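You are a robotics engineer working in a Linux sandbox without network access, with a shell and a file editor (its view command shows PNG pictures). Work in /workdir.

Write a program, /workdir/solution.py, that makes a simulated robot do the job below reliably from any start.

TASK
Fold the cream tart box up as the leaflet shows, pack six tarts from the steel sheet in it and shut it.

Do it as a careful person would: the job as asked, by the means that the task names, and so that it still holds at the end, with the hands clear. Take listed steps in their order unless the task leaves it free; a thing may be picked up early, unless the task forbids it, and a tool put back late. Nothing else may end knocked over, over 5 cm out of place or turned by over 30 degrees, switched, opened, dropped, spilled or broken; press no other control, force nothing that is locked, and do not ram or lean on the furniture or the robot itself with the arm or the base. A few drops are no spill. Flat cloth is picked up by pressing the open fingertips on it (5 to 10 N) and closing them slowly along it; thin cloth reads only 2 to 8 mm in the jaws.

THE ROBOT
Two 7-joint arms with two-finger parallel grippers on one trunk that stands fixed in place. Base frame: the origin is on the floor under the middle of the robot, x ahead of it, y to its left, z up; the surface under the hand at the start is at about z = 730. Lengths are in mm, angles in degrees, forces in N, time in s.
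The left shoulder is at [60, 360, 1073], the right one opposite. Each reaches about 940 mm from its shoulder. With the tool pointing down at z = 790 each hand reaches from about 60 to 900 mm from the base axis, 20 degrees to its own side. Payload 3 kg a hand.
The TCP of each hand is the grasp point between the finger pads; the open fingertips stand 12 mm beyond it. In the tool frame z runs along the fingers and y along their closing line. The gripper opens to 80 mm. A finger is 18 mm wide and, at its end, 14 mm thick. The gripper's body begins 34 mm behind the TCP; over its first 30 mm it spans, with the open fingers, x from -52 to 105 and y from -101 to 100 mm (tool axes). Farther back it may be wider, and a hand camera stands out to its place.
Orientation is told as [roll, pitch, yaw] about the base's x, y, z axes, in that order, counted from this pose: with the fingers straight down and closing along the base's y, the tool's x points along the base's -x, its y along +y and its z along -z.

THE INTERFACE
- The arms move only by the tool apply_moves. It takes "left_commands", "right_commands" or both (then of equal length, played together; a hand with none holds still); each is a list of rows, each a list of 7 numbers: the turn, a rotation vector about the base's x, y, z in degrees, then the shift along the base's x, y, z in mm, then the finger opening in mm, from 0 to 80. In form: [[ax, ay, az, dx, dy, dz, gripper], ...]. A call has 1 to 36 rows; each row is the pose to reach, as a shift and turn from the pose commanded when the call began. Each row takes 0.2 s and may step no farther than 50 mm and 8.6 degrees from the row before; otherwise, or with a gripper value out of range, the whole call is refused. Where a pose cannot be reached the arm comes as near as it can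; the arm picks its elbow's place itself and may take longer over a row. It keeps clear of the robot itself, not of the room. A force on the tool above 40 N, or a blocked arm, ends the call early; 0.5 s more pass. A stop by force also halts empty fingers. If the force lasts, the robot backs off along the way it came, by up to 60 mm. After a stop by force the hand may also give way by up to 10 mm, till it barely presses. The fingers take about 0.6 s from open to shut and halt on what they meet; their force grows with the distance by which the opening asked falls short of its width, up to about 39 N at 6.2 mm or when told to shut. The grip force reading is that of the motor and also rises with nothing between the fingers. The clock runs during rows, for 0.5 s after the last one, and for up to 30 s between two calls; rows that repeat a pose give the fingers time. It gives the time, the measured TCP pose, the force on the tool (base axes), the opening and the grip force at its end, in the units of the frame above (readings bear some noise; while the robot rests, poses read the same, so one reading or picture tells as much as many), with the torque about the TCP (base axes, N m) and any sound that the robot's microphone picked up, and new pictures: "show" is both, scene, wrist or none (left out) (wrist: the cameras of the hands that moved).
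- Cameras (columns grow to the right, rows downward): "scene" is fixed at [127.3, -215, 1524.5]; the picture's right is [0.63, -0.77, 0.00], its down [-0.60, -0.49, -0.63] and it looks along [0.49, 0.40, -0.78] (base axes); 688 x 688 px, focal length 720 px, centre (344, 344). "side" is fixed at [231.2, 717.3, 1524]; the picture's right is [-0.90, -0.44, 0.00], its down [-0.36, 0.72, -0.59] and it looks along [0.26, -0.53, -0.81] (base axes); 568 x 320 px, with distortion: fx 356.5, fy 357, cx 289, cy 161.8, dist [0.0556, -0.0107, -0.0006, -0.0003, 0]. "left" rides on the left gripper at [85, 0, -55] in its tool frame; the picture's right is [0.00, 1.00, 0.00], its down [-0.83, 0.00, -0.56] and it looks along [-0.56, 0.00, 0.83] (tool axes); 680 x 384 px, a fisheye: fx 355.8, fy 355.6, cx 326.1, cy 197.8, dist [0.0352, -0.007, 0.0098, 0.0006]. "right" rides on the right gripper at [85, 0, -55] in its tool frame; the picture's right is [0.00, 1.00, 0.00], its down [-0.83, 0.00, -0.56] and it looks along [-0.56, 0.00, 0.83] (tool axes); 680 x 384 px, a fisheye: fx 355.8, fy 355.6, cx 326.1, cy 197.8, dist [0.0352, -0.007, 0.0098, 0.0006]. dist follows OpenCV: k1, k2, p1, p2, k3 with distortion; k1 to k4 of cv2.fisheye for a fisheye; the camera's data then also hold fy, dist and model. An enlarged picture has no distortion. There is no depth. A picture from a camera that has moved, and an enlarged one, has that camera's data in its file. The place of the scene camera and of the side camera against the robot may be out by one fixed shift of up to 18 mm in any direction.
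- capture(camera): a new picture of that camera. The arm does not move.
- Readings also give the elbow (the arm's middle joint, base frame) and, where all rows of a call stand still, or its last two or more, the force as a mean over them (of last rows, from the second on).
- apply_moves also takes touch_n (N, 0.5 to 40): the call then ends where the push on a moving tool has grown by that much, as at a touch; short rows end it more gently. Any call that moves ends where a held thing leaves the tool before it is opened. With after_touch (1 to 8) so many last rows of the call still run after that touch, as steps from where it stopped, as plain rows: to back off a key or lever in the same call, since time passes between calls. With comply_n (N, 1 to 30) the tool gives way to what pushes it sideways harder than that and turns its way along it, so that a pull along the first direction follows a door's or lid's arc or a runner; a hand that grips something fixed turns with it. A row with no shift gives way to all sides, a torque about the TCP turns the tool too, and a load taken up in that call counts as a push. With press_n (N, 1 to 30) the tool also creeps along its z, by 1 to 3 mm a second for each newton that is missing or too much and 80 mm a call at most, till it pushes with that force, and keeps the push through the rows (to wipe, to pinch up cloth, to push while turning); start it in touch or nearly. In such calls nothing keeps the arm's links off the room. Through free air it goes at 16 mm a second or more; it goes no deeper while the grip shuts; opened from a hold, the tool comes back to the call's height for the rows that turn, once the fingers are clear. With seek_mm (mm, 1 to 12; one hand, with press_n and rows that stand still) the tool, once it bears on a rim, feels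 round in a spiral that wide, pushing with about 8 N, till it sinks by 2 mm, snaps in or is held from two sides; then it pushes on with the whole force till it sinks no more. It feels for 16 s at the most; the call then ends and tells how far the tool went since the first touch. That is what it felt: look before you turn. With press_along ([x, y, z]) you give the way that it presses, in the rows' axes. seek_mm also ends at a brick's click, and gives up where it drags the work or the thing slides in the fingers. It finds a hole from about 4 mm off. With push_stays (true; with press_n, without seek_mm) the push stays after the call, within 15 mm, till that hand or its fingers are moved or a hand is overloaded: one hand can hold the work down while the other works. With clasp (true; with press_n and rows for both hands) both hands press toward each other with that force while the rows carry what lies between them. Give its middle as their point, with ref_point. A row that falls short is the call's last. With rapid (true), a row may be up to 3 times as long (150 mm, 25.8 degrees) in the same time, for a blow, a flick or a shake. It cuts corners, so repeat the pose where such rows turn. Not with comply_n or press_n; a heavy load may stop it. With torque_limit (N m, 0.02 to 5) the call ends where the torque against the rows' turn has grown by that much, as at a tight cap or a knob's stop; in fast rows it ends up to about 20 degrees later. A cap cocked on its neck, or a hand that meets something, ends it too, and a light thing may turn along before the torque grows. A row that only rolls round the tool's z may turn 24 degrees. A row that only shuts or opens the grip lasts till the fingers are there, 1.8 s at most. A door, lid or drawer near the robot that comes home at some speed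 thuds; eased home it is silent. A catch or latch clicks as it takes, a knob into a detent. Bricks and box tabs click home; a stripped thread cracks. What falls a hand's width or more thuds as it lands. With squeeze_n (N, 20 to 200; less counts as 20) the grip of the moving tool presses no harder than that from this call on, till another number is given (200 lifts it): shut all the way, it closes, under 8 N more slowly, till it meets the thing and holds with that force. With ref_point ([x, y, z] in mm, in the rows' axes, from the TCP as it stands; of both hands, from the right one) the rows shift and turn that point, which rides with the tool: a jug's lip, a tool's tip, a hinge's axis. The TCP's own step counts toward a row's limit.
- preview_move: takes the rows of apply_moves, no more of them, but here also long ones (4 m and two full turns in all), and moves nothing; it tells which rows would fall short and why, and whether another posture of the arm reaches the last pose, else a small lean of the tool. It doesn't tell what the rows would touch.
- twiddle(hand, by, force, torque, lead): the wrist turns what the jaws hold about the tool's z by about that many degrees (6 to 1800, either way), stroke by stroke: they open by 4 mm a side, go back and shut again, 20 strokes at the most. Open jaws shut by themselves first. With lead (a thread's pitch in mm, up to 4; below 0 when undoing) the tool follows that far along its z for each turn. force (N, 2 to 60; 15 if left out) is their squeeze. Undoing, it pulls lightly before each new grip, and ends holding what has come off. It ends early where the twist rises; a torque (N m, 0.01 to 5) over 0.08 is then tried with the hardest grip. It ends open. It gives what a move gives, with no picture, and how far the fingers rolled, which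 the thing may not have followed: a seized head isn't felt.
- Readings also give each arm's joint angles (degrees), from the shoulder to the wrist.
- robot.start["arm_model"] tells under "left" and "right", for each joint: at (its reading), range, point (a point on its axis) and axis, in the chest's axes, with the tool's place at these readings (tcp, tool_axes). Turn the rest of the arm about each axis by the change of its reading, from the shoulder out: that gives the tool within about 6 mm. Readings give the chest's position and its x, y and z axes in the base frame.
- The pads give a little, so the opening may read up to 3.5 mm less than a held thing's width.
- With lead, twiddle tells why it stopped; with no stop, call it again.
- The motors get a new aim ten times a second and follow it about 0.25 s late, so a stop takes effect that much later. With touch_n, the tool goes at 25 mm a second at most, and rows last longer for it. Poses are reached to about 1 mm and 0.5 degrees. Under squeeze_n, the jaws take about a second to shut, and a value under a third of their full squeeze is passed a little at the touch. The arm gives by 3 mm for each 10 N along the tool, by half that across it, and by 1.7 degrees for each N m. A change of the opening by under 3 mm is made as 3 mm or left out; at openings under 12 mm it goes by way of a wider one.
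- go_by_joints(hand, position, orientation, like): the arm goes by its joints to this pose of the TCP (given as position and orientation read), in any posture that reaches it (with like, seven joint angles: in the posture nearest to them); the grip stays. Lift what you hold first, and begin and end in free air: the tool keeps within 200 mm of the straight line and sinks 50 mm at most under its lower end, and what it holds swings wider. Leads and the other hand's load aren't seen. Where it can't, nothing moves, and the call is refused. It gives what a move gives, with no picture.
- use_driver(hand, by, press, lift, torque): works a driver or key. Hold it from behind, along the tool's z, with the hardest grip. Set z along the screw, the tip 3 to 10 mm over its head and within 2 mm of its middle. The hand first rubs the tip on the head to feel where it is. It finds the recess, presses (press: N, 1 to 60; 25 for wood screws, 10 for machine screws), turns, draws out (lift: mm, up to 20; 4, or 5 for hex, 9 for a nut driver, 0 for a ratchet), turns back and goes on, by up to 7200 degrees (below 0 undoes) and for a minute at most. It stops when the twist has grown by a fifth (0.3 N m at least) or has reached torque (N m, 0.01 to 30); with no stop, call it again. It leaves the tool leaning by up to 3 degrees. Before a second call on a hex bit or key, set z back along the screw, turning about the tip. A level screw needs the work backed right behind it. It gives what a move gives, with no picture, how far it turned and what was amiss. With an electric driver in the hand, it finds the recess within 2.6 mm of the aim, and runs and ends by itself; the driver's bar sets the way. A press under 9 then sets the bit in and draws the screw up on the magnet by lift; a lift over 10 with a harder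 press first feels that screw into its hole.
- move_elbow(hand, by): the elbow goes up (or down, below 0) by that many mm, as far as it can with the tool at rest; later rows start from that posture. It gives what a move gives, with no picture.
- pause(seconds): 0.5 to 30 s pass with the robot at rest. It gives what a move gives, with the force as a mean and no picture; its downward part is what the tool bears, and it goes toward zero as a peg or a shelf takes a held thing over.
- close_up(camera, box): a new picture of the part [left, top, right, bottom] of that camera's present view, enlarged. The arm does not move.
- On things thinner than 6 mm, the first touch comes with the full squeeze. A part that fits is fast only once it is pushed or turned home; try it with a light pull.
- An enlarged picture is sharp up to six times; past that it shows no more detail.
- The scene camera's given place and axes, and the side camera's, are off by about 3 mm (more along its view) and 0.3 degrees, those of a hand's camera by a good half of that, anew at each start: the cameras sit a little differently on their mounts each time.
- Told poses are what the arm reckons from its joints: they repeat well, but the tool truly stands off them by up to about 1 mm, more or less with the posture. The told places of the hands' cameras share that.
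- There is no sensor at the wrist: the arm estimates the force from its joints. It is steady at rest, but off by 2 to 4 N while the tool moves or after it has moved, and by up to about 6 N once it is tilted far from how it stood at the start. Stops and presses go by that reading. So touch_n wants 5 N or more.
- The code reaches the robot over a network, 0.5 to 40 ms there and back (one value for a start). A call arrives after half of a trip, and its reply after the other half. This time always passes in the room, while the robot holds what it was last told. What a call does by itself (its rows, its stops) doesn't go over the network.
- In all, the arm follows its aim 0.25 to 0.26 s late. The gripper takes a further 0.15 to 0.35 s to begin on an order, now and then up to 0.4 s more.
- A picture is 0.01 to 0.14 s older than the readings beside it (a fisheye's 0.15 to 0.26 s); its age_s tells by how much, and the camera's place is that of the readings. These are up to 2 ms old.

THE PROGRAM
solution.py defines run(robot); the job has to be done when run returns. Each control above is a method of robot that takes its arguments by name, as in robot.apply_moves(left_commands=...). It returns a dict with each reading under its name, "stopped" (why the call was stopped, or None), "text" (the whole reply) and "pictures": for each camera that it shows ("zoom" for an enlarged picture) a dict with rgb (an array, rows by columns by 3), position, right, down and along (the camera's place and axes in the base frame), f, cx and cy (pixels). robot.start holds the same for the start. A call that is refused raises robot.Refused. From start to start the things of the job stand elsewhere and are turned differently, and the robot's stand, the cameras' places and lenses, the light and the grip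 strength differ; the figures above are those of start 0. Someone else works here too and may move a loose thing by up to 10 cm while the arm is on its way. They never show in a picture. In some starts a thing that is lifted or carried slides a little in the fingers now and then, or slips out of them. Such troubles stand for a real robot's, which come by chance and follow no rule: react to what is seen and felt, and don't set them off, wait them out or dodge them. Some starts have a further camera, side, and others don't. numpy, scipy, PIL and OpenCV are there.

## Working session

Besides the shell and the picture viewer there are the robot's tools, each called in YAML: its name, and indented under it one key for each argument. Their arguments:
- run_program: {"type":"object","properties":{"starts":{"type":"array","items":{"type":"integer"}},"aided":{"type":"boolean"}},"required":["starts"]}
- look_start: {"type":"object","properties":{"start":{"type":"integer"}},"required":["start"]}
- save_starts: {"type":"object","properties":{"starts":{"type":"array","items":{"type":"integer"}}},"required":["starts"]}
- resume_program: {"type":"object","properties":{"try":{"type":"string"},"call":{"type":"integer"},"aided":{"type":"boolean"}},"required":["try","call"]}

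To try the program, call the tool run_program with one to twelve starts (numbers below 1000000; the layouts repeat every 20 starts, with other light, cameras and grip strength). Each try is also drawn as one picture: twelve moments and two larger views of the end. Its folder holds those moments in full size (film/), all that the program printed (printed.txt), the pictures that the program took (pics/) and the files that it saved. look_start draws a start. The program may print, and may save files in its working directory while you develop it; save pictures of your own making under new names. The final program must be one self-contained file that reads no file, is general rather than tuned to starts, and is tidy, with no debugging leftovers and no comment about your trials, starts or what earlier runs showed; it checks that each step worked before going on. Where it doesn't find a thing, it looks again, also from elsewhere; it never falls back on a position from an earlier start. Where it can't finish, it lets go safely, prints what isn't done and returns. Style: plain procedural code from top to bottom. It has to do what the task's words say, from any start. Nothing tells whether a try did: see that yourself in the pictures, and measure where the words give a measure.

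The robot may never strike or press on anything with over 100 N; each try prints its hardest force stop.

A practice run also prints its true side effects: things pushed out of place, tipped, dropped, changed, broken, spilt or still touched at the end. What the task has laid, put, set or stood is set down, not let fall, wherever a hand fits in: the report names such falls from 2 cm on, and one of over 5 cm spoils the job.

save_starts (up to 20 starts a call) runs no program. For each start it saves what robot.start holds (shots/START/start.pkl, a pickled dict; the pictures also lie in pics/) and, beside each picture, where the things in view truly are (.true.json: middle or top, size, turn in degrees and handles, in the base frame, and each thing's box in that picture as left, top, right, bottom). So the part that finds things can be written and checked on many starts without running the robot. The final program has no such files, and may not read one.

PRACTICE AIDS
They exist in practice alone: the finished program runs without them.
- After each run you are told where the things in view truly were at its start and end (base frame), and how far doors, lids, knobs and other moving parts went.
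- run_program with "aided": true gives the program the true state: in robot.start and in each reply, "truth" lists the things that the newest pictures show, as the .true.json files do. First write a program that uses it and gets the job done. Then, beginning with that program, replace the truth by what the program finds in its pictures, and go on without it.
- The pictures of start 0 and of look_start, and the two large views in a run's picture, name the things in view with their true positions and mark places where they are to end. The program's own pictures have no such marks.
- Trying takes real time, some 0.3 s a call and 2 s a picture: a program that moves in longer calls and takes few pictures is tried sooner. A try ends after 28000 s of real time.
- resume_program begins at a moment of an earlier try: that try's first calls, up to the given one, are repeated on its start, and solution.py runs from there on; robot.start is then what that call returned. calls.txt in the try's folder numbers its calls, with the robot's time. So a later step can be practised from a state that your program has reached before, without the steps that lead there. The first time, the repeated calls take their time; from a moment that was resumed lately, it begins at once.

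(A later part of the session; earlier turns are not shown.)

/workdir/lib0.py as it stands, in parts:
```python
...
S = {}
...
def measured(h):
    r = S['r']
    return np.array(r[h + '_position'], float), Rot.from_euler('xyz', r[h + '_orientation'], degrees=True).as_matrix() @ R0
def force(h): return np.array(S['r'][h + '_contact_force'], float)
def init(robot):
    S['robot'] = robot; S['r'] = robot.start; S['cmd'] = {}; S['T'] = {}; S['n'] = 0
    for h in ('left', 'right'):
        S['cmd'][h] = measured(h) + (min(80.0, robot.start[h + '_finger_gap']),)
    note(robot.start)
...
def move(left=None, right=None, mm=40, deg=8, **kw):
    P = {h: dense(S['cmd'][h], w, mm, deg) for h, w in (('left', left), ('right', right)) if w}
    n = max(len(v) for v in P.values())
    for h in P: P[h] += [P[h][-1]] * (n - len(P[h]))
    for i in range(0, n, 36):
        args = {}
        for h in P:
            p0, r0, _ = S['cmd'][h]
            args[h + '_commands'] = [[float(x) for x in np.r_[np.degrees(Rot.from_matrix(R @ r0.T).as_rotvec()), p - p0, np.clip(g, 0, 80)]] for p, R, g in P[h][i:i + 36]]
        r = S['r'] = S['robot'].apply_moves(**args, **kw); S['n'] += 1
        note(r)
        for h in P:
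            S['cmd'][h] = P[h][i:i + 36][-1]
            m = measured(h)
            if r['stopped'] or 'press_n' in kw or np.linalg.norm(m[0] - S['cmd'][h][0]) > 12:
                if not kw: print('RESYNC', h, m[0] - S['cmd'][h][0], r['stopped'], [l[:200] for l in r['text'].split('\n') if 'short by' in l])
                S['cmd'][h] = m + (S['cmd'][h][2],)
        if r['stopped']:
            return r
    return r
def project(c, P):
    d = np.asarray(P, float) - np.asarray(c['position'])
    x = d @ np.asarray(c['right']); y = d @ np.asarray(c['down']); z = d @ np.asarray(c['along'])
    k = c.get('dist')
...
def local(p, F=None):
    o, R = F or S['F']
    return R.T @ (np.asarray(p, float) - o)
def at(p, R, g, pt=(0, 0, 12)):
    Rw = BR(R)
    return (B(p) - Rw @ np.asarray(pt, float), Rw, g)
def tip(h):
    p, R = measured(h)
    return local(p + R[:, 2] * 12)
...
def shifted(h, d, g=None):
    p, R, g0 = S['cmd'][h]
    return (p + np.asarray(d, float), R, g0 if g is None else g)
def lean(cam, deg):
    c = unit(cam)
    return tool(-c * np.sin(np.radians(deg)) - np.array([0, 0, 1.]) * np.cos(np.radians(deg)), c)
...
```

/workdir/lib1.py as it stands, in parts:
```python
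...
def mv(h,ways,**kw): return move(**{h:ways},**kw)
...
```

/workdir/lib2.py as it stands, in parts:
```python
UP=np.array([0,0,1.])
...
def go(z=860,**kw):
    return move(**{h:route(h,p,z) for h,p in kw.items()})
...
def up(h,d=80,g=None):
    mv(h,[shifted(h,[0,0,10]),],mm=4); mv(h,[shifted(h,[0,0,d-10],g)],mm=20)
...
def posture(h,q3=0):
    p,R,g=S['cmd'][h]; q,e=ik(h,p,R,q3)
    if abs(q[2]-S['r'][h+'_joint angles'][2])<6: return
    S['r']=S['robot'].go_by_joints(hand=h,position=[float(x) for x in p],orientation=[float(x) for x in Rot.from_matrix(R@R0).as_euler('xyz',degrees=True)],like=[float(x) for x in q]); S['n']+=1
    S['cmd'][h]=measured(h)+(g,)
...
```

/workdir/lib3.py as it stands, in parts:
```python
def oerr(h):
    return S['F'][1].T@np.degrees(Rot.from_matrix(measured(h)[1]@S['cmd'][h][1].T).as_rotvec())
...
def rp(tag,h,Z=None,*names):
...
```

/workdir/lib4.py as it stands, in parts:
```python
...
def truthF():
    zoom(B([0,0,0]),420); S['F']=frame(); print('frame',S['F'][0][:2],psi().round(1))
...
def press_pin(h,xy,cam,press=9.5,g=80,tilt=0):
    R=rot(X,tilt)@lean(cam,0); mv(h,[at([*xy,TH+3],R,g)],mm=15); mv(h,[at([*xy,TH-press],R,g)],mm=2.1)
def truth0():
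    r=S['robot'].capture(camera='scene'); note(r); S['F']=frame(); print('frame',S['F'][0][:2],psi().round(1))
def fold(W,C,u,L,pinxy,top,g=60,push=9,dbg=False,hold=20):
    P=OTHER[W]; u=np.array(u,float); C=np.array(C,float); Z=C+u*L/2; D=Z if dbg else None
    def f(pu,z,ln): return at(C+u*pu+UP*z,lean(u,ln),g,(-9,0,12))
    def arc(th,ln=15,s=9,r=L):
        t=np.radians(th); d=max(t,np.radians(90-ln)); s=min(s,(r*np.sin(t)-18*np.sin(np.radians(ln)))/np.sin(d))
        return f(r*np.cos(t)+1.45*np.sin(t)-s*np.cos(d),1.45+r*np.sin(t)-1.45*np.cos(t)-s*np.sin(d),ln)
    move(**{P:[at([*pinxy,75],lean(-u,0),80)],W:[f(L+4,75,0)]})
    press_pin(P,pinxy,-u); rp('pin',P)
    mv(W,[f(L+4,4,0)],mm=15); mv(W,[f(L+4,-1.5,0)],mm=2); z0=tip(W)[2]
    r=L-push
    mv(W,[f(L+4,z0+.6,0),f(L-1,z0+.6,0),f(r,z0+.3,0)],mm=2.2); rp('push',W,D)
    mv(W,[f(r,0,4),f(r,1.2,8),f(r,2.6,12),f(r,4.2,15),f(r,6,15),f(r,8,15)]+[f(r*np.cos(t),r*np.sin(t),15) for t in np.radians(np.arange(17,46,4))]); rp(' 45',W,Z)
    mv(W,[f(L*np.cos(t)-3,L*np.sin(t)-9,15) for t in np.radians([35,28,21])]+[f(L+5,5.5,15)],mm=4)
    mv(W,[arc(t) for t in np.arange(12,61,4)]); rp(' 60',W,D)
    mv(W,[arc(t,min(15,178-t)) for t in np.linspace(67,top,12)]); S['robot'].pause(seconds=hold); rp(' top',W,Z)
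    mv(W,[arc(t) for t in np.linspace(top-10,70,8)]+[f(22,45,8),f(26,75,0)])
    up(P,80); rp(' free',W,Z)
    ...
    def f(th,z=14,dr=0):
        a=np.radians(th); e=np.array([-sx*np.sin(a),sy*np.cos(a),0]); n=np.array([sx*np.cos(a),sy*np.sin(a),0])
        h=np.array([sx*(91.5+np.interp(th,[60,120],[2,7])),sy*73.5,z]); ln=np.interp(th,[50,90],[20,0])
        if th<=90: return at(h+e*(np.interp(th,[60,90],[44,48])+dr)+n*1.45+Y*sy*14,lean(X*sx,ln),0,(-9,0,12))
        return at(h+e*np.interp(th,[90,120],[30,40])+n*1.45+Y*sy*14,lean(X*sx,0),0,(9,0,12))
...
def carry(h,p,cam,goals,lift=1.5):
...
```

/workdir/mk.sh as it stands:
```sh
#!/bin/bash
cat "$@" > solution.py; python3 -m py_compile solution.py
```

View /workdir/pics/leaf1.png

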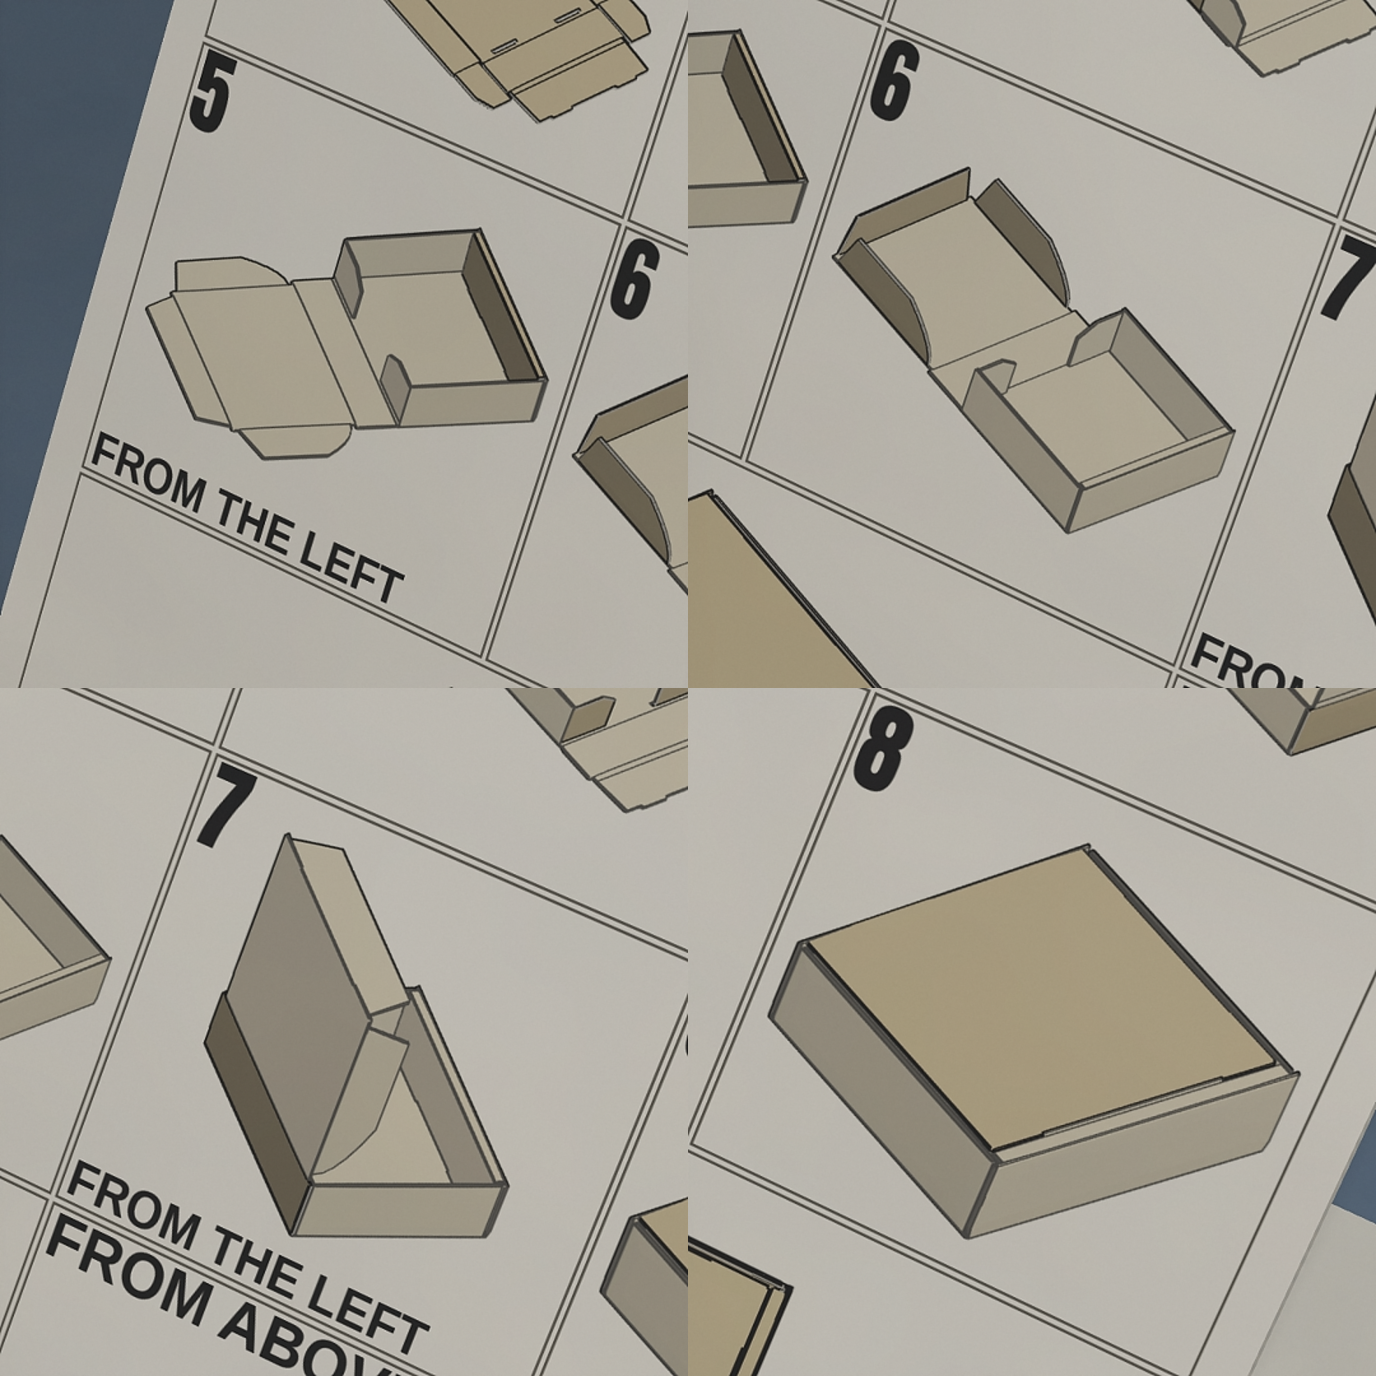

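View /workdir/pics/tops.png

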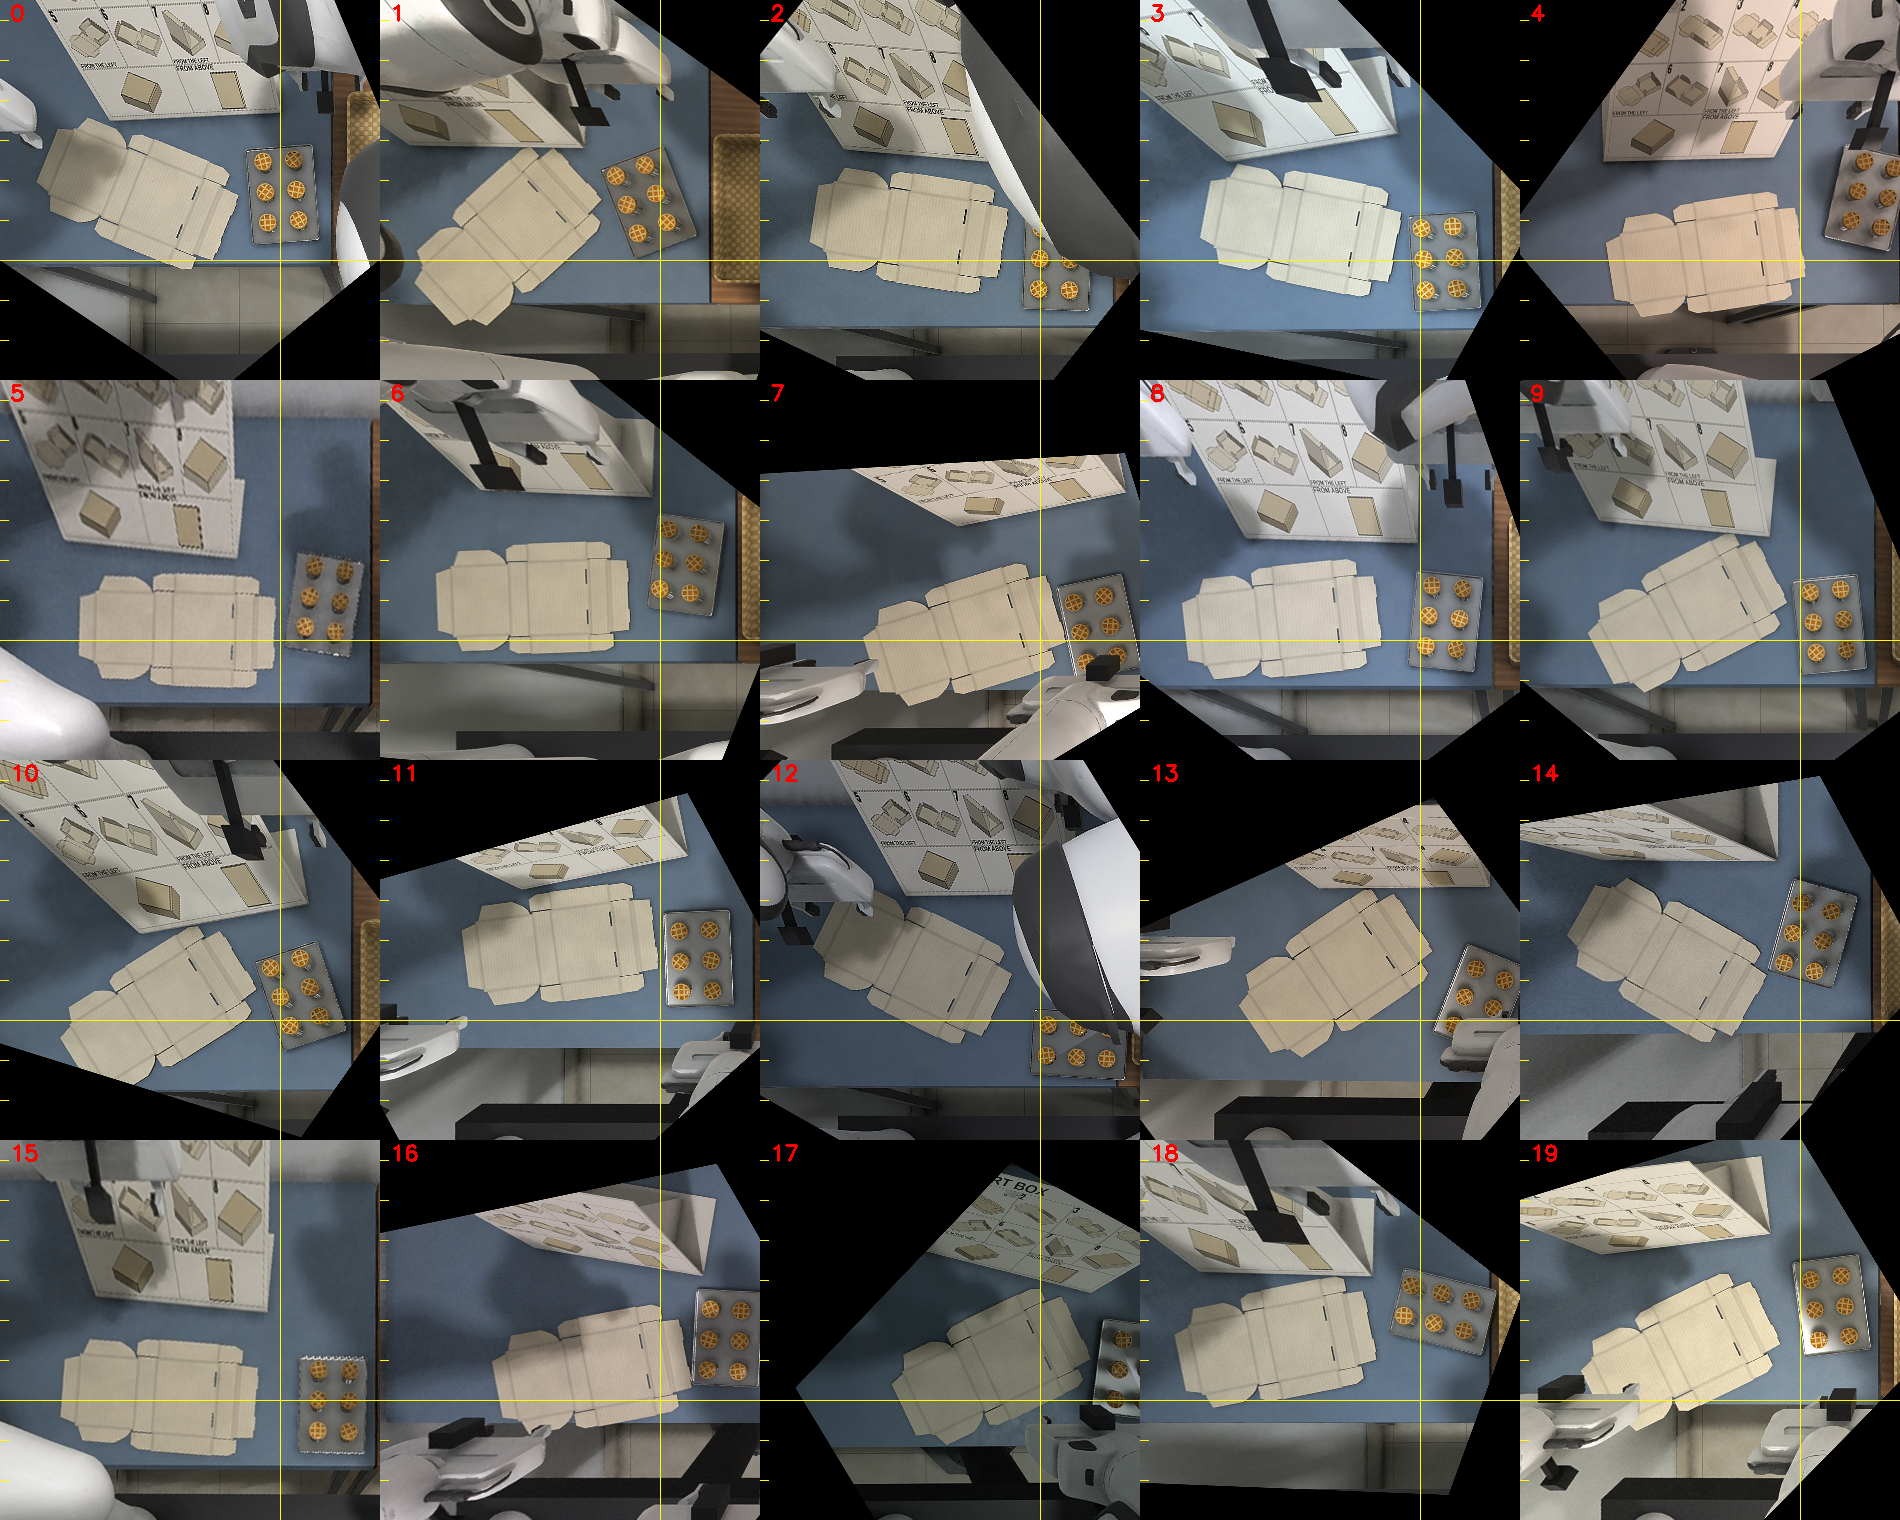

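```bash
cd /workdir; cat kin.py k2.py | head -120; nproc; free -g
```

```text
import numpy as np, pickle
from scipy.spatial.transform import Rotation as Rot
np.set_printoptions(precision=1, suppress=True, linewidth=200)
AM=pickle.load(open('/workdir/shots/6/start.pkl','rb'))['arm_model']
def fk(h,q):
    m=AM[h]; P=np.array(m['point']+[m['tcp']],float); A=np.array(m['axis'],float); T=np.array(m['tool_axes'],float).T
    for i in range(7):
        R=Rot.from_rotvec(A[i]/np.linalg.norm(A[i])*np.radians(q[i]-m['at'][i])).as_matrix()
        P[i+1:]=(P[i+1:]-P[i])@R.T+P[i]; A[i+1:]=A[i+1:]@R.T; T=R@T
    return P+[0,0,1073],A,T
def segd(a,b,c,d):
    t=np.linspace(0,1,41)[:,None]; X=a+(b-a)*t; Y=c+(d-c)*t
    D=np.linalg.norm(X[:,None]-Y[None],axis=2); i,j=np.unravel_index(D.argmin(),D.shape); return round(D.min()),i/40,j/40
def segs(h,q):
    P,A,T=fk(h,q); z=T[:,2]; tcp=P[7]; fl=tcp-z*103; w=P[4]; j7=fl-z*107
    return dict(upper=(P[1],P[3]),fore=(P[3],w),wrist=(w,j7),hand=(j7,tcp))
if __name__=='__main__':
    ql=[-8.1,38.2,17.6,114.9,-22.3,30.1,-154.6]; qr=[39.6,32.4,14.0,105.0,-10.8,44.0,59.2]
    print(fk('left',ql)[0]); print(fk('right',qr)[0])
    L=segs('left',ql);R=segs('right',qr)
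    for a in L:
        for b in R: print(a,b,segd(*L[a],*R[b]))
from kin import *
from scipy.optimize import least_squares
R0=np.diag([-1.,1,-1])
def rz(d): return Rot.from_euler('z',d,degrees=True).as_matrix()
def ik(h,p,R,q3,yaw):
    rg=np.array(AM[h]['range'],float); sg=-1 if h=='left' else 1
    az=np.degrees(np.arctan2(p[1]-(360 if h=='left' else -360),p[0]-60))
    q0=np.array([sg*az,25,q3,120,0,40,sg*(az-yaw)]); q0=np.clip(q0,rg[:,0]+1,rg[:,1]-1)
    def res(q):
        P,A,T=fk(h,q); return np.r_[P[7]-p,300*Rot.from_matrix(T@R.T).as_rotvec(),3*(q[2]-q3)]
    r=least_squares(res,q0,bounds=(rg[:,0],rg[:,1])); return r.x,np.linalg.norm(r.fun[:6])
def clear(ql,qr):
    L=segs('left',ql);R=segs('right',qr)
    return sorted((segd(*L[a],*R[b])[0],a,b) for a in L for b in R if (a,b)!=('hand','hand'))[:2]
if __name__=='__main__':
  for c in ((495,252),(335,240),(480,280)):
    for yaw in (0,20,40):
        for q3 in (0,-30,-60):
            u=rz(yaw)@[1,0,0]; c3=np.r_[c,742]
            o=''
            for xw,zw in ((146,0),(70,25)):
                ql,el=ik('left',c3+u*xw+[0,0,zw],rz(yaw-180)@R0,q3,yaw-180); qr,er=ik('right',c3-u*35,rz(yaw)@R0,0,yaw)
                o+=' %s e%.0f/%.0f j7 %.0f'%(clear(ql,qr),el,er,ql[6])
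            print(c,yaw,q3,fk('left',ql)[0][3],o)
2
               total        used        free      shared  buff/cache   available
Mem:               3           0           3           0           0           3
Swap:              0           0           0
```

```bash
cd /workdir; cat > e20.py <<'E'
def run(robot):
    init(robot); truth0(); S['only']=['front wall','left side','right side','left lid wing','right lid wing','lid flap','lid','back wall']
    up('left',90); move(left=[shifted('left',[-20,130,30])])
    truthF()
    go(right=at([-92,-10,90],lean(-Y,0),36))
    carry('right',(-92,-10),-Y,[((560,240),65),((630,215),88)])
    go(right=at([-200,100,130],lean(-X,0),80)); posture('right')
    go(right=at([-200,205,130],lean(-X,0),80))
    go(left=at([200,205,130],lean(X,0),80)); posture('left')
    fold('left',[86.6,205,0],X,37,(-58,205),155,g=36,dbg=True,hold=12)
    truthF()
    fold('right',[-86.6,205,0],-X,37,(58,205),155,g=36,dbg=True,hold=12)
    truthF()
E
./mk.sh lib0.py lib1.py lib2.py lib3.py lib4.py e20.py
```

```text
(no output)
```

resume_program:
  try: "046_start6"
  call: 213
  aided: true

```text
start 6: the program ran to its end; ended at 436 s after 58 calls; force stops 1, the hardest at 40 N; side effects: none; picture: runs/047_start6/film.png
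truly, at the start (base frame, mm): cream tart box middle [495.0, 252.0, 731.0], turned 2.0 degrees; tart middle [569.0, -103.0, 744.0], turned -48.0 degrees; cream tart box inside top [495.0, 253.0, 733.0], turned 2.0 degrees; tart middle [506.0, -19.0, 744.0], turned 27.0 degrees; tart middle [579.0, -29.0, 744.0], turned -23.0 degrees; tart middle [651.0, -39.0, 744.0], turned -73.0 degrees; tart middle [496.0, -93.0, 744.0], turned 2.0 degrees; tart middle [641.0, -113.0, 744.0], turned -98.0 degrees; steel sheet middle [574.0, -66.0, 734.0], turned 82.0 degrees; cream tart box right back ear middle [605.0, 354.0, 731.0], turned to 0.0 degrees (shut 90.0, open 0.0); cream tart box back wall middle [491.0, 351.0, 731.0], turned to -0.0 degrees (shut 90.0, open 0.0); cream tart box right lid wing middle [592.0, 451.0, 731.0], turned to 0.0 degrees (shut 90.0, open 0.0); basket middle [555.0, -325.0, 748.0], turned -90.0 degrees; cream tart box right side middle [609.0, 256.0, 731.0], turned to 0.0 degrees (shut 90.0, open 0.0); cream tart box lid middle [488.0, 445.0, 731.0], turned to 0.0 degrees (shut 90.0, open 0.0); leaflet middle [848.0, 227.0, 863.0], turned -92.0 degrees
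truly, at the end (base frame, mm): cream tart box middle [634.0, 212.0, 732.0], turned 89.0 degrees; tart middle [569.0, -103.0, 744.0], turned -48.0 degrees; cream tart box inside top [633.0, 212.0, 733.0], turned 89.0 degrees; tart middle [506.0, -19.0, 744.0], turned 27.0 degrees; tart middle [579.0, -29.0, 744.0], turned -23.0 degrees; tart middle [651.0, -39.0, 744.0], turned -73.0 degrees; tart middle [496.0, -93.0, 744.0], turned 2.0 degrees; tart middle [641.0, -113.0, 744.0], turned -98.0 degrees; cream tart box right lid wing middle [441.0, 320.0, 732.0], turned to 0.4 degrees (shut 90.0, open 0.0); cream tart box left lid wing middle [436.0, 112.0, 732.0], turned to 0.3 degrees (shut 90.0, open 0.0); cream tart box lid middle [441.0, 216.0, 731.0], turned to 0.1 degrees (shut 90.0, open 0.0); cream tart box lid flap middle [352.0, 218.0, 732.0], turned to 0.3 degrees (shut 90.0, open 0.0); cream tart box right back ear middle [559.0, 281.0, 755.0], turned to 82.0 degrees (shut 90.0, open 0.0); cream tart box back wall middle [535.0, 214.0, 732.0], turned to -0.1 degrees (shut 90.0, open 0.0); cream tart box left back ear middle [557.0, 147.0, 755.0], turned to 82.5 degrees (shut 90.0, open 0.0); cream tart box right side middle [636.0, 304.0, 754.0], turned to 88.6 degrees (shut 90.0, open 0.0)
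truly, parts that move: cream tart box right back ear turns from 90 (shut) to 0 (open) degrees: 0 at the start, 0 to 82.1 on the way, 82 at the end; cream tart box back wall turns from 90 (shut) to 0 (open) degrees: -0 at the start, -0.1 to 0.6 on the way, -0.1 at the end; cream tart box right lid wing turns from 90 (shut) to 0 (open) degrees: 0 at the start, 0 to 0.4 on the way, 0.4 at the end; cream tart box right side turns from 90 (shut) to 0 (open) degrees: 0 at the start, 0 to 89 on the way, 88.6 at the end; cream tart box lid turns from 90 (shut) to 0 (open) degrees: 0 at the start, 0 to 0.1 on the way, 0.1 at the end; cream tart box left front ear turns from 90 (shut) to 0 (open) degrees: 89.5 at the start, 89.5 to 89.9 on the way, 89.6 at the end; cream tart box inner wall turns from 90 (shut) to 0 (open) degrees: 73.9 at the start, 73.9 to 109 on the way, 101.9 at the end; cream tart box front wall turns from 90 (shut) to 0 (open) degrees: 88.6 at the start, 88.6 to 89.9 on the way, 89.5 at the end
frame [477. 260.] 52.0
frame [477. 261.] 52.0
pinch[8] F[ 0.4 0.4 -1.2] dp[ 0.6 -0.4 0.2] do[-0.1 0. -0. ] g2.8/21.8
frame [630. 214.] 88.0
pin[19] F[-5.3 3.4 17.4] dp[ 0.8 -1.3 9.7] do[0. 0. 0.] g79.4/0.0
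push[22] F[19.3 1.3 1.6] dp[ 7.1 -0.2 0.2] do[-0.3 -0.5 0.5] g35.7/0.2 |[-1 -1] t0 frontwall=89 Lside=89 Rside=88 
RESYNC left [ -0.    9.4 -15.2] stopped in row 2 (left hand): the force on the tool passed its limit at 40 N (the readings are from after the stop); the commanded pose is now the measured one []
 45[24] F[ 0.2 -0.2 0.5] dp[0. 0. 0.] do[0. 0. 0.] g35.7/0.1 STOP stopped in row 2 (left hand): the force on the tool passed its limit at 40 N (the readings |[-3 -2] t0 frontwall=89 Lside=89 Rside=88 
 60[27] F[-0.3 -0.6 -0.8] dp[ 2.5 -0.3 -0.9] do[-0.2 -0.1 0.4] g35.7/0.0 |[-2 -3] t0 frontwall=89 Lside=89 Rside=88 
 top[29] F[0.7 0.8 0.3] dp[ 2.6 -0.2 -1.7] do[-0.1 -0.1 0.3] g35.7/0.1 |[-2 -3] t0 frontwall=89 Lside=89 Rside=88 
 free[33] F[0.4 0.3 0.7] dp[ 3. -0.8 -1.4] do[-0.3 0.3 0.3] g35.7/0.0 |[-2 -4] t0 frontwall=89 Lside=88 Rside=88 
frame [634. 212.] 89.0
pin[38] F[ 1.9 6.4 33.2] dp[ 2.9 -0.3 9.8] do[-0.1 0.1 0.2] g79.8/0.4
push[41] F[ 0.4 -1.9 -1.5] dp[-2.3 -1.8 9.9] do[-0.1 0.4 0.2] g35.7/0.1 |[0 0] t0 frontwall=89 Lside=88 Rside=88 
 45[43] F[ 0.3 -1.3 -1.2] dp[-2.3 -2.1 9.9] do[-0.  0.2 0.3] g35.7/0.1 |[0 0] t0 frontwall=89 Lside=88 Rside=88 
 60[46] F[-0.9 -1.1 -1. ] dp[-1.7 -1.7 9.8] do[-0.  0.2 0.3] g35.7/0.1 |[0 0] t0 frontwall=89 Lside=88 Rside=88 
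 top[48] F[-1.4 0.4 0.2] dp[-2.2 -2.2 10. ] do[-0.  0.2 0.3] g35.7/0.0 |[0 0] t0 frontwall=89 Lside=88 Rside=88 
 free[52] F[ 1.4 0.1 -2.2] dp[-2.1 -2.5 9.3] do[-0.1 0.3 0.2] g35.7/0.1 |[0 0] t0 frontwall=89 Lside=88 Rside=88 
frame [634. 212.] 89.0
```

```bash
cd /workdir; python3 - <<'E'
s=open('lib0.py').read()
s=s.replace("""        if r['stopped']:
            return r
    return r
def project""","""        if r['stopped']:
            for h in ('left','right'): S['cmd'][h]=measured(h)+(S['cmd'][h][2],)
            return r
    return r
def sync(h): S['cmd'][h]=measured(h)+(S['cmd'][h][2],)
def project""")
open('lib0.py','w').write(s)
s=open('lib4.py').read()
s=s.replace("mv(W,[f(r,0,4),f(r,1.2,8),f(r,2.6,12),f(r,4.2,15),f(r,6,15),f(r,8,15)]+[f(r*np.cos(t),r*np.sin(t),15) for t in np.radians(np.arange(17,46,4))])",
"mv(W,[f(r,z0+z,l) for z,l in ((1.3,2),(2.5,6),(3.8,10),(5.2,14),(7,15))]+[f(r*np.cos(t),r*np.sin(t),15) for t in np.radians(np.arange(19,48,4))])")
s=s.replace("    press_pin(P,pinxy,-u); rp('pin',P)\n","    sync(P); sync(W); press_pin(P,pinxy,-u); rp('pin',P)\n")
open('lib4.py','w').write(s)
E
cat > e20.py <<'E'
def run(robot):
    init(robot); truth0(); S['only']=['left lid wing','right lid wing','lid flap','lid','back wall']
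    fold('left',[86.6,205,0],X,37,(-58,205),155,g=36,dbg=True,hold=12)
    truthF()
    fold('right',[-86.6,205,0],-X,37,(58,205),155,g=36,dbg=True,hold=12)
    truthF()
E
./mk.sh lib0.py lib1.py lib2.py lib3.py lib4.py e20.py; sed -n 213,236p runs/047_start6/calls.txt
```

```text
213 332.0 s close_up
214 332.1 s capture
215 333.2 s apply_moves
216 334.5 s apply_moves
217 335.9 s apply_moves
218 335.9 s capture
219 335.9 s close_up
220 339.3 s apply_moves
221 340.4 s apply_moves
222 341.9 s apply_moves
223 343.9 s apply_moves
224 348.0 s apply_moves
225 349.7 s apply_moves
226 351.0 s apply_moves
227 351.1 s close_up
228 354.2 s apply_moves
229 355.5 s apply_moves
230 357.0 s apply_moves
231 359.8 s go_by_joints
232 361.1 s apply_moves
233 362.7 s apply_moves
234 364.4 s apply_moves
235 365.9 s apply_moves
236 367.1 s apply_moves
```

resume_program:
  try: "047_start6"
  call: 231
  aided: true

```text
start 6: the program ran to its end; ended at 441 s after 42 calls; force stops 1, the hardest at 40 N; side effects: none; picture: runs/048_start6/film.png
truly, at the start (base frame, mm): cream tart box middle [495.0, 252.0, 731.0], turned 2.0 degrees; tart middle [569.0, -103.0, 744.0], turned -48.0 degrees; cream tart box inside top [495.0, 253.0, 733.0], turned 2.0 degrees; tart middle [506.0, -19.0, 744.0], turned 27.0 degrees; tart middle [579.0, -29.0, 744.0], turned -23.0 degrees; tart middle [651.0, -39.0, 744.0], turned -73.0 degrees; tart middle [496.0, -93.0, 744.0], turned 2.0 degrees; tart middle [641.0, -113.0, 744.0], turned -98.0 degrees; steel sheet middle [574.0, -66.0, 734.0], turned 82.0 degrees; cream tart box right back ear middle [605.0, 354.0, 731.0], turned to 0.0 degrees (shut 90.0, open 0.0); cream tart box back wall middle [491.0, 351.0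, 731.0], turned to -0.0 degrees (shut 90.0, open 0.0); cream tart box right lid wing middle [592.0, 451.0, 731.0], turned to 0.0 degrees (shut 90.0, open 0.0); basket middle [555.0, -325.0, 748.0], turned -90.0 degrees; cream tart box right side middle [609.0, 256.0, 731.0], turned to 0.0 degrees (shut 90.0, open 0.0); cream tart box lid middle [488.0, 445.0, 731.0], turned to 0.0 degrees (shut 90.0, open 0.0); leaflet middle [848.0, 227.0, 863.0], turned -92.0 degrees
truly, at the end (base frame, mm): cream tart box middle [635.0, 210.0, 732.0], turned 90.0 degrees; tart middle [569.0, -103.0, 744.0], turned -48.0 degrees; cream tart box inside top [633.0, 210.0, 733.0], turned 90.0 degrees; tart middle [506.0, -19.0, 744.0], turned 27.0 degrees; tart middle [579.0, -29.0, 744.0], turned -23.0 degrees; tart middle [651.0, -39.0, 744.0], turned -73.0 degrees; tart middle [496.0, -93.0, 744.0], turned 2.0 degrees; tart middle [641.0, -113.0, 744.0], turned -98.0 degrees; cream tart box left lid wing middle [439.0, 123.0, 749.0], turned to 89.2 degrees (shut 90.0, open 0.0); cream tart box right lid wing middle [439.0, 314.0, 732.0], turned to 0.4 degrees (shut 90.0, open 0.0); cream tart box lid middle [442.0, 210.0, 731.0], turned to 0.0 degrees (shut 90.0, open 0.0); cream tart box lid flap middle [352.0, 211.0, 732.0], turned to 0.3 degrees (shut 90.0, open 0.0); cream tart box right back ear middle [559.0, 277.0, 755.0], turned to 82.0 degrees (shut 90.0, open 0.0); cream tart box back wall middle [536.0, 210.0, 732.0], turned to -0.0 degrees (shut 90.0, open 0.0); cream tart box left back ear middle [558.0, 143.0, 755.0], turned to 82.5 degrees (shut 90.0, open 0.0); cream tart box left side middle [635.0, 118.0, 754.0], turned to 88.6 degrees (shut 90.0, open 0.0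)
truly, parts that move: cream tart box right back ear turns from 90 (shut) to 0 (open) degrees: 0 at the start, 0 to 82.1 on the way, 82 at the end; cream tart box back wall turns from 90 (shut) to 0 (open) degrees: -0 at the start, -0.1 to 0.1 on the way, -0 at the end; cream tart box right lid wing turns from 90 (shut) to 0 (open) degrees: 0 at the start, 0 to 0.4 on the way, 0.4 at the end; cream tart box right side turns from 90 (shut) to 0 (open) degrees: 0 at the start, 0 to 88.6 on the way, 88.6 at the end; cream tart box lid turns from 90 (shut) to 0 (open) degrees: 0 at the start, 0 to 0.1 on the way, 0 at the end; cream tart box left front ear turns from 90 (shut) to 0 (open) degrees: 89.6 at the start, 89.6 to 89.6 on the way, 89.6 at the end; cream tart box wall top turns from 90 (shut) to 0 (open) degrees: 75.1 at the start, 75.1 to 76.9 on the way, 76.9 at the end; cream tart box inner wall turns from 90 (shut) to 0 (open) degrees: 103.7 at the start, 101.9 to 103.7 on the way, 101.9 at the end
frame [630. 214.] 88.0
pin[3] F[-4.3 4.3 19.2] dp[ 0.2 -0.8 9.7] do[-0. -0.3 -0. ] g79.4/0.1
RESYNC left [0.5 0.7 2.1] stopped in row 3 (left hand): the force on the tool passed its limit at 40 N (the readings are from after the stop); the commanded pose is now the measured one []
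push[6] F[-0.3 -0. -0.2] dp[-0.4 0.4 -0.2] do[ 0. -0.2 0. ] g35.7/0.0 |[-5 -2] t0 
 45[8] F[-0.2 0.8 0.4] dp[-0.4 -0.1 -0.4] do[-0.2 -0.1 0.1] g35.7/0.1 |[-6 -3] t0 
 60[11] F[ 0.3 0. -0.3] dp[ 0.1 0.2 -0.4] do[-0.2 -0.1 0.1] g35.7/0.0 |[-5 -3] t0 
 top[13] F[0.5 0.7 1.2] dp[-0.3 0.3 -0.3] do[-0.2 -0.  0.1] g35.7/0.1 |[-5 -3] t0 
 free[17] F[0.5 0. 0.3] dp[-0.4 0.2 -0.2] do[ 0. -0.1 0.1] g35.7/0.0 |[-5 -4] t0 
frame [634. 209.] 90.0
pin[22] F[ 4.3 5.1 30.7] dp[ 0.5 -0.2 9.8] do[-0.1 -0.2 -0.3] g79.8/0.1
push[25] F[-17.3  1.  4.5] dp[-7.1 0.1 -0.2] do[ 0.  0.5 -0.4] g35.3/0.1 |[0 0] t0 
 45[27] F[-21.4  0.4  5.1] dp[-8. -0.9 1.2] do[ 0.  0.6 -0.3] g35.3/0.1 |[ 3 -1] t0 Llidwing=33 
 60[30] F[-11.3  0.4  3.8] dp[-4.7 -0.5 0.9] do[-0.3 0.3 -0.2] g35.7/0.1 |[ 3 -1] t0 Llidwing=46 
 top[32] F[-0.5 1.  3.1] dp[ 0.7 -0.6 1.9] do[-0.4 -0.1 0.1] g35.7/0.0 |[ 2 -1] t0 Llidwing=149 
 free[36] F[ 1.4 -0.4 -2.4] dp[ 0.2 -0.5 -1.1] do[-0.2 0.2 0. ] g35.7/0.1 |[ 1 -1] t0 Llidwing=89 
frame [635. 210.] 90.0
```

```bash
cd /workdir; cat > e21.py <<'E'
def run(robot):
    init(robot); truth0(); S['only']=['left lid wing','right lid wing','lid flap','lid','back wall']
    W,P='left','right'; u=X; C=np.array([86.6,205,0]); L=37; g=36; pinxy=(-58,205)
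    def f(pu,z,ln): return at(C+u*pu+UP*z,lean(u,ln),g,(-9,0,12))
    def pr(t):
        p,R=measured(W); print(t,'inner',(local(p+R@[-9,0,12])-C).round(2),'F',S['F'][1].T@force(W),'T',S['F'][1].T@np.array(S['r'][W+'_ft_torque'])*10,'do',oerr(W),'pinF',S['F'][1].T@force(P),(S['r']['stopped'] or '')[:30])
    np.set_printoptions(precision=2)
    move(**{P:[at([*pinxy,75],lean(-u,0),80)],W:[f(L+4,75,0)]}); pr('above')
    sync(P); sync(W); press_pin(P,pinxy,-u)
    mv(W,[f(L+4,4,0)],mm=15); pr('z4'); mv(W,[f(L+4,-1.5,0)],mm=2); pr('z-1.5'); z0=tip(W)[2]
    mv(W,[f(L+4,z0+.6,0)]); pr('hover')
    for d in (2.3,.7,-1,-3,-5,-7,-9):
        mv(W,[f(L+d,z0+.6,0)]); pr('d%.1f'%d)
    for z in (1.5,2.5,4,6):
        mv(W,[f(L-9,z0+z,0)]); pr('z%.1f'%z)
    rp('end',W,C)
E
./mk.sh lib0.py lib1.py lib2.py lib3.py lib4.py e21.py; grep -n "" runs/048_start6/calls.txt | sed -n 232,240p
```

```text
232:232 359.8 s capture
233:233 362.0 s apply_moves
234:234 363.5 s apply_moves
235:235 365.2 s apply_moves
236:236 366.8 s apply_moves
237:237 368.0 s apply_moves
238:238 370.1 s apply_moves
239:239 370.1 s capture
240:240 370.2 s close_up
```

resume_program:
  try: "047_start6"
  call: 231
  aided: true

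```text
start 6: the program ran to its end; ended at 377 s after 20 calls; force stops 0; side effects: tart box lid is still touched; tart box right dust is still touched; picture: runs/049_start6/film.png
truly, at the start (base frame, mm): cream tart box middle [495.0, 252.0, 731.0], turned 2.0 degrees; tart middle [569.0, -103.0, 744.0], turned -48.0 degrees; cream tart box inside top [495.0, 253.0, 733.0], turned 2.0 degrees; tart middle [506.0, -19.0, 744.0], turned 27.0 degrees; tart middle [579.0, -29.0, 744.0], turned -23.0 degrees; tart middle [651.0, -39.0, 744.0], turned -73.0 degrees; tart middle [496.0, -93.0, 744.0], turned 2.0 degrees; tart middle [641.0, -113.0, 744.0], turned -98.0 degrees; steel sheet middle [574.0, -66.0, 734.0], turned 82.0 degrees; cream tart box right back ear middle [605.0, 354.0, 731.0], turned to 0.0 degrees (shut 90.0, open 0.0); cream tart box back wall middle [491.0, 351.0, 731.0], turned to -0.0 degrees (shut 90.0, open 0.0); cream tart box right lid wing middle [592.0, 451.0, 731.0], turned to 0.0 degrees (shut 90.0, open 0.0); basket middle [555.0, -325.0, 748.0], turned -90.0 degrees; cream tart box right side middle [609.0, 256.0, 731.0], turned to 0.0 degrees (shut 90.0, open 0.0); cream tart box lid middle [488.0, 445.0, 731.0], turned to 0.0 degrees (shut 90.0, open 0.0); leaflet middle [848.0, 227.0, 863.0], turned -92.0 degrees
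truly, at the end (base frame, mm): cream tart box middle [631.0, 213.0, 732.0], turned 88.0 degrees; tart middle [569.0, -103.0, 744.0], turned -48.0 degrees; cream tart box inside top [629.0, 213.0, 733.0], turned 88.0 degrees; tart middle [506.0, -19.0, 744.0], turned 27.0 degrees; tart middle [579.0, -29.0, 744.0], turned -23.0 degrees; tart middle [651.0, -39.0, 744.0], turned -73.0 degrees; tart middle [496.0, -93.0, 744.0], turned 2.0 degrees; tart middle [641.0, -113.0, 744.0], turned -98.0 degrees; cream tart box right lid wing middle [438.0, 323.0, 734.0], turned to 8.2 degrees (shut 90.0, open 0.0); cream tart box left lid wing middle [432.0, 115.0, 731.0], turned to 0.2 degrees (shut 90.0, open 0.0); cream tart box lid middle [438.0, 219.0, 731.0], turned to 0.1 degrees (shut 90.0, open 0.0); cream tart box lid flap middle [348.0, 221.0, 731.0], turned to 0.3 degrees (shut 90.0, open 0.0); cream tart box back wall middle [532.0, 216.0, 732.0], turned to -0.1 degrees (shut 90.0, open 0.0); cream tart box left back ear middle [552.0, 148.0, 754.0], turned to 82.6 degrees (shut 90.0, open 0.0); cream tart box right back ear middle [556.0, 282.0, 755.0], turned to 82.1 degrees (shut 90.0, open 0.0); cream tart box left side middle [628.0, 121.0, 754.0], turned to 88.7 degrees (shut 90.0, open 0.0)
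truly, parts that move: cream tart box right back ear turns from 90 (shut) to 0 (open) degrees: 0 at the start, 0 to 82.1 on the way, 82.1 at the end; cream tart box back wall turns from 90 (shut) to 0 (open) degrees: -0 at the start, -0.1 to -0 on the way, -0.1 at the end; cream tart box right lid wing turns from 90 (shut) to 0 (open) degrees: 0 at the start, 0 to 8.2 on the way, 8.2 at the end; cream tart box right side turns from 90 (shut) to 0 (open) degrees: 0 at the start, 0 to 0 on the way, 0 at the end; cream tart box lid turns from 90 (shut) to 0 (open) degrees: 0 at the start, 0 to 0.1 on the way, 0.1 at the end; cream tart box left lid wing turns from 90 (shut) to 0 (open) degrees: 0.1 at the start, 0.1 to 0.2 on the way, 0.2 at the end; cream tart box left back ear turns from 90 (shut) to 0 (open) degrees: 82.6 at the start, 82.6 to 82.6 on the way, 82.6 at the end; cream tart box lid flap turns from 90 (shut) to 0 (open) degrees: 0.3 at the start, 0.3 to 0.3 on the way, 0.3 at the end
frame [630. 214.] 88.0
above inner [41.04 -0.24 74.9 ] F [-0.1  0.1  0.2] T [ 0.71 -0.38  0.8 ] do [-0.1 -0.   0.1] pinF [ 0.03 -1.   -0.2 ] 
z4 inner [41.13  0.66  4.58] F [-1.4  -0.05  1.1 ] T [-0.25 -1.51  0.6 ] do [-0.1 -0.1  0.1] pinF [-4.82  3.43 20.5 ] 
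z-1.5 inner [41.11  0.48  0.5 ] F [-0.54  1.18  3.2 ] T [ 0.26 -1.79  0.4 ] do [-0.  -0.   0.1] pinF [-3.87  2.07 18.5 ] 
hover inner [41.63  0.58  1.78] F [-0.62  0.48 -0.1 ] T [-0.15 -1.31  0.9 ] do [-0.1 -0.1  0.1] pinF [-4.18  2.36 18.8 ] 
d2.3 inner [39.34  0.3   1.68] F [-1.    0.07  0.  ] T [ 0.87 -2.07  0.7 ] do [-0.1 -0.1  0.1] pinF [-3.89  2.47 19.  ] 
d0.7 inner [37.71  1.04  1.48] F [-0.11  0.4  -0.6 ] T [ 0.72 -0.68  0.4 ] do [-0.1 -0.1  0.1] pinF [-3.68  2.27 18.9 ] 
d-1.0 inner [37.93  0.41  1.58] F [ 2.83 -0.7  -0.7 ] T [ 0.83 -0.97  0.2 ] do [-0.2 -0.1  0.2] pinF [-3.99  2.56 18.8 ] 
d-3.0 inner [37.77  0.41  1.65] F [ 9.12 -0.48 -0.3 ] T [ 0.96 -1.57 -0.9 ] do [-0.1 -0.3  0.3] pinF [-4.59  2.64 19.  ] 
d-5.0 inner [37.1   0.29  1.34] F [13.62 -0.32  1.5 ] T [ 0.68 -2.38 -0.7 ] do [-0.1 -0.4  0.3] pinF [-4.98  2.33 18.4 ] 
d-7.0 inner [36.19  0.54  1.34] F [15.64 -0.75  0.6 ] T [ 1.19 -2.46 -0.9 ] do [-0.1 -0.4  0.4] pinF [-7.17  1.85 19.  ] 
d-9.0 inner [35.51  0.6   1.62] F [19.24 -0.83  0.7 ] T [ 0.78 -2.17 -0.9 ] do [-0.1 -0.5  0.5] pinF [-10.3    2.64  20.4 ] 
z1.5 inner [35.11  0.38  1.82] F [20.69  0.62  0.5 ] T [ 0.4  -2.99 -1.2 ] do [-0.1 -0.5  0.5] pinF [-12.41   2.87  21.4 ] 
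z2.5 inner [34.92  0.28  2.82] F [18.4   0.24 -0.2 ] T [-0.82 -2.43 -1.8 ] do [-0.1 -0.5  0.5] pinF [-12.41   2.87  21.4 ] 
z4.0 inner [34.71  0.37  4.72] F [18.64 -0.75 -0.8 ] T [-1.1  -2.94 -1.6 ] do [-0.1 -0.5  0.5] pinF [-12.3    2.77  21.1 ] 
z6.0 inner [34.41  0.56  6.72] F [17.9  -2.48 -1.8 ] T [ 0.78 -2.27 -1.  ] do [-0.1 -0.5  0.5] pinF [-12.2    2.58  20.9 ] 
end[17] F[17.9 -2.48 -1.8 ] dp[6.3 0.66 0.3 ] do[-0.1 -0.5 0.5] g35.3/0.1 |[-1 -1] t0 Rlidwing=8
```

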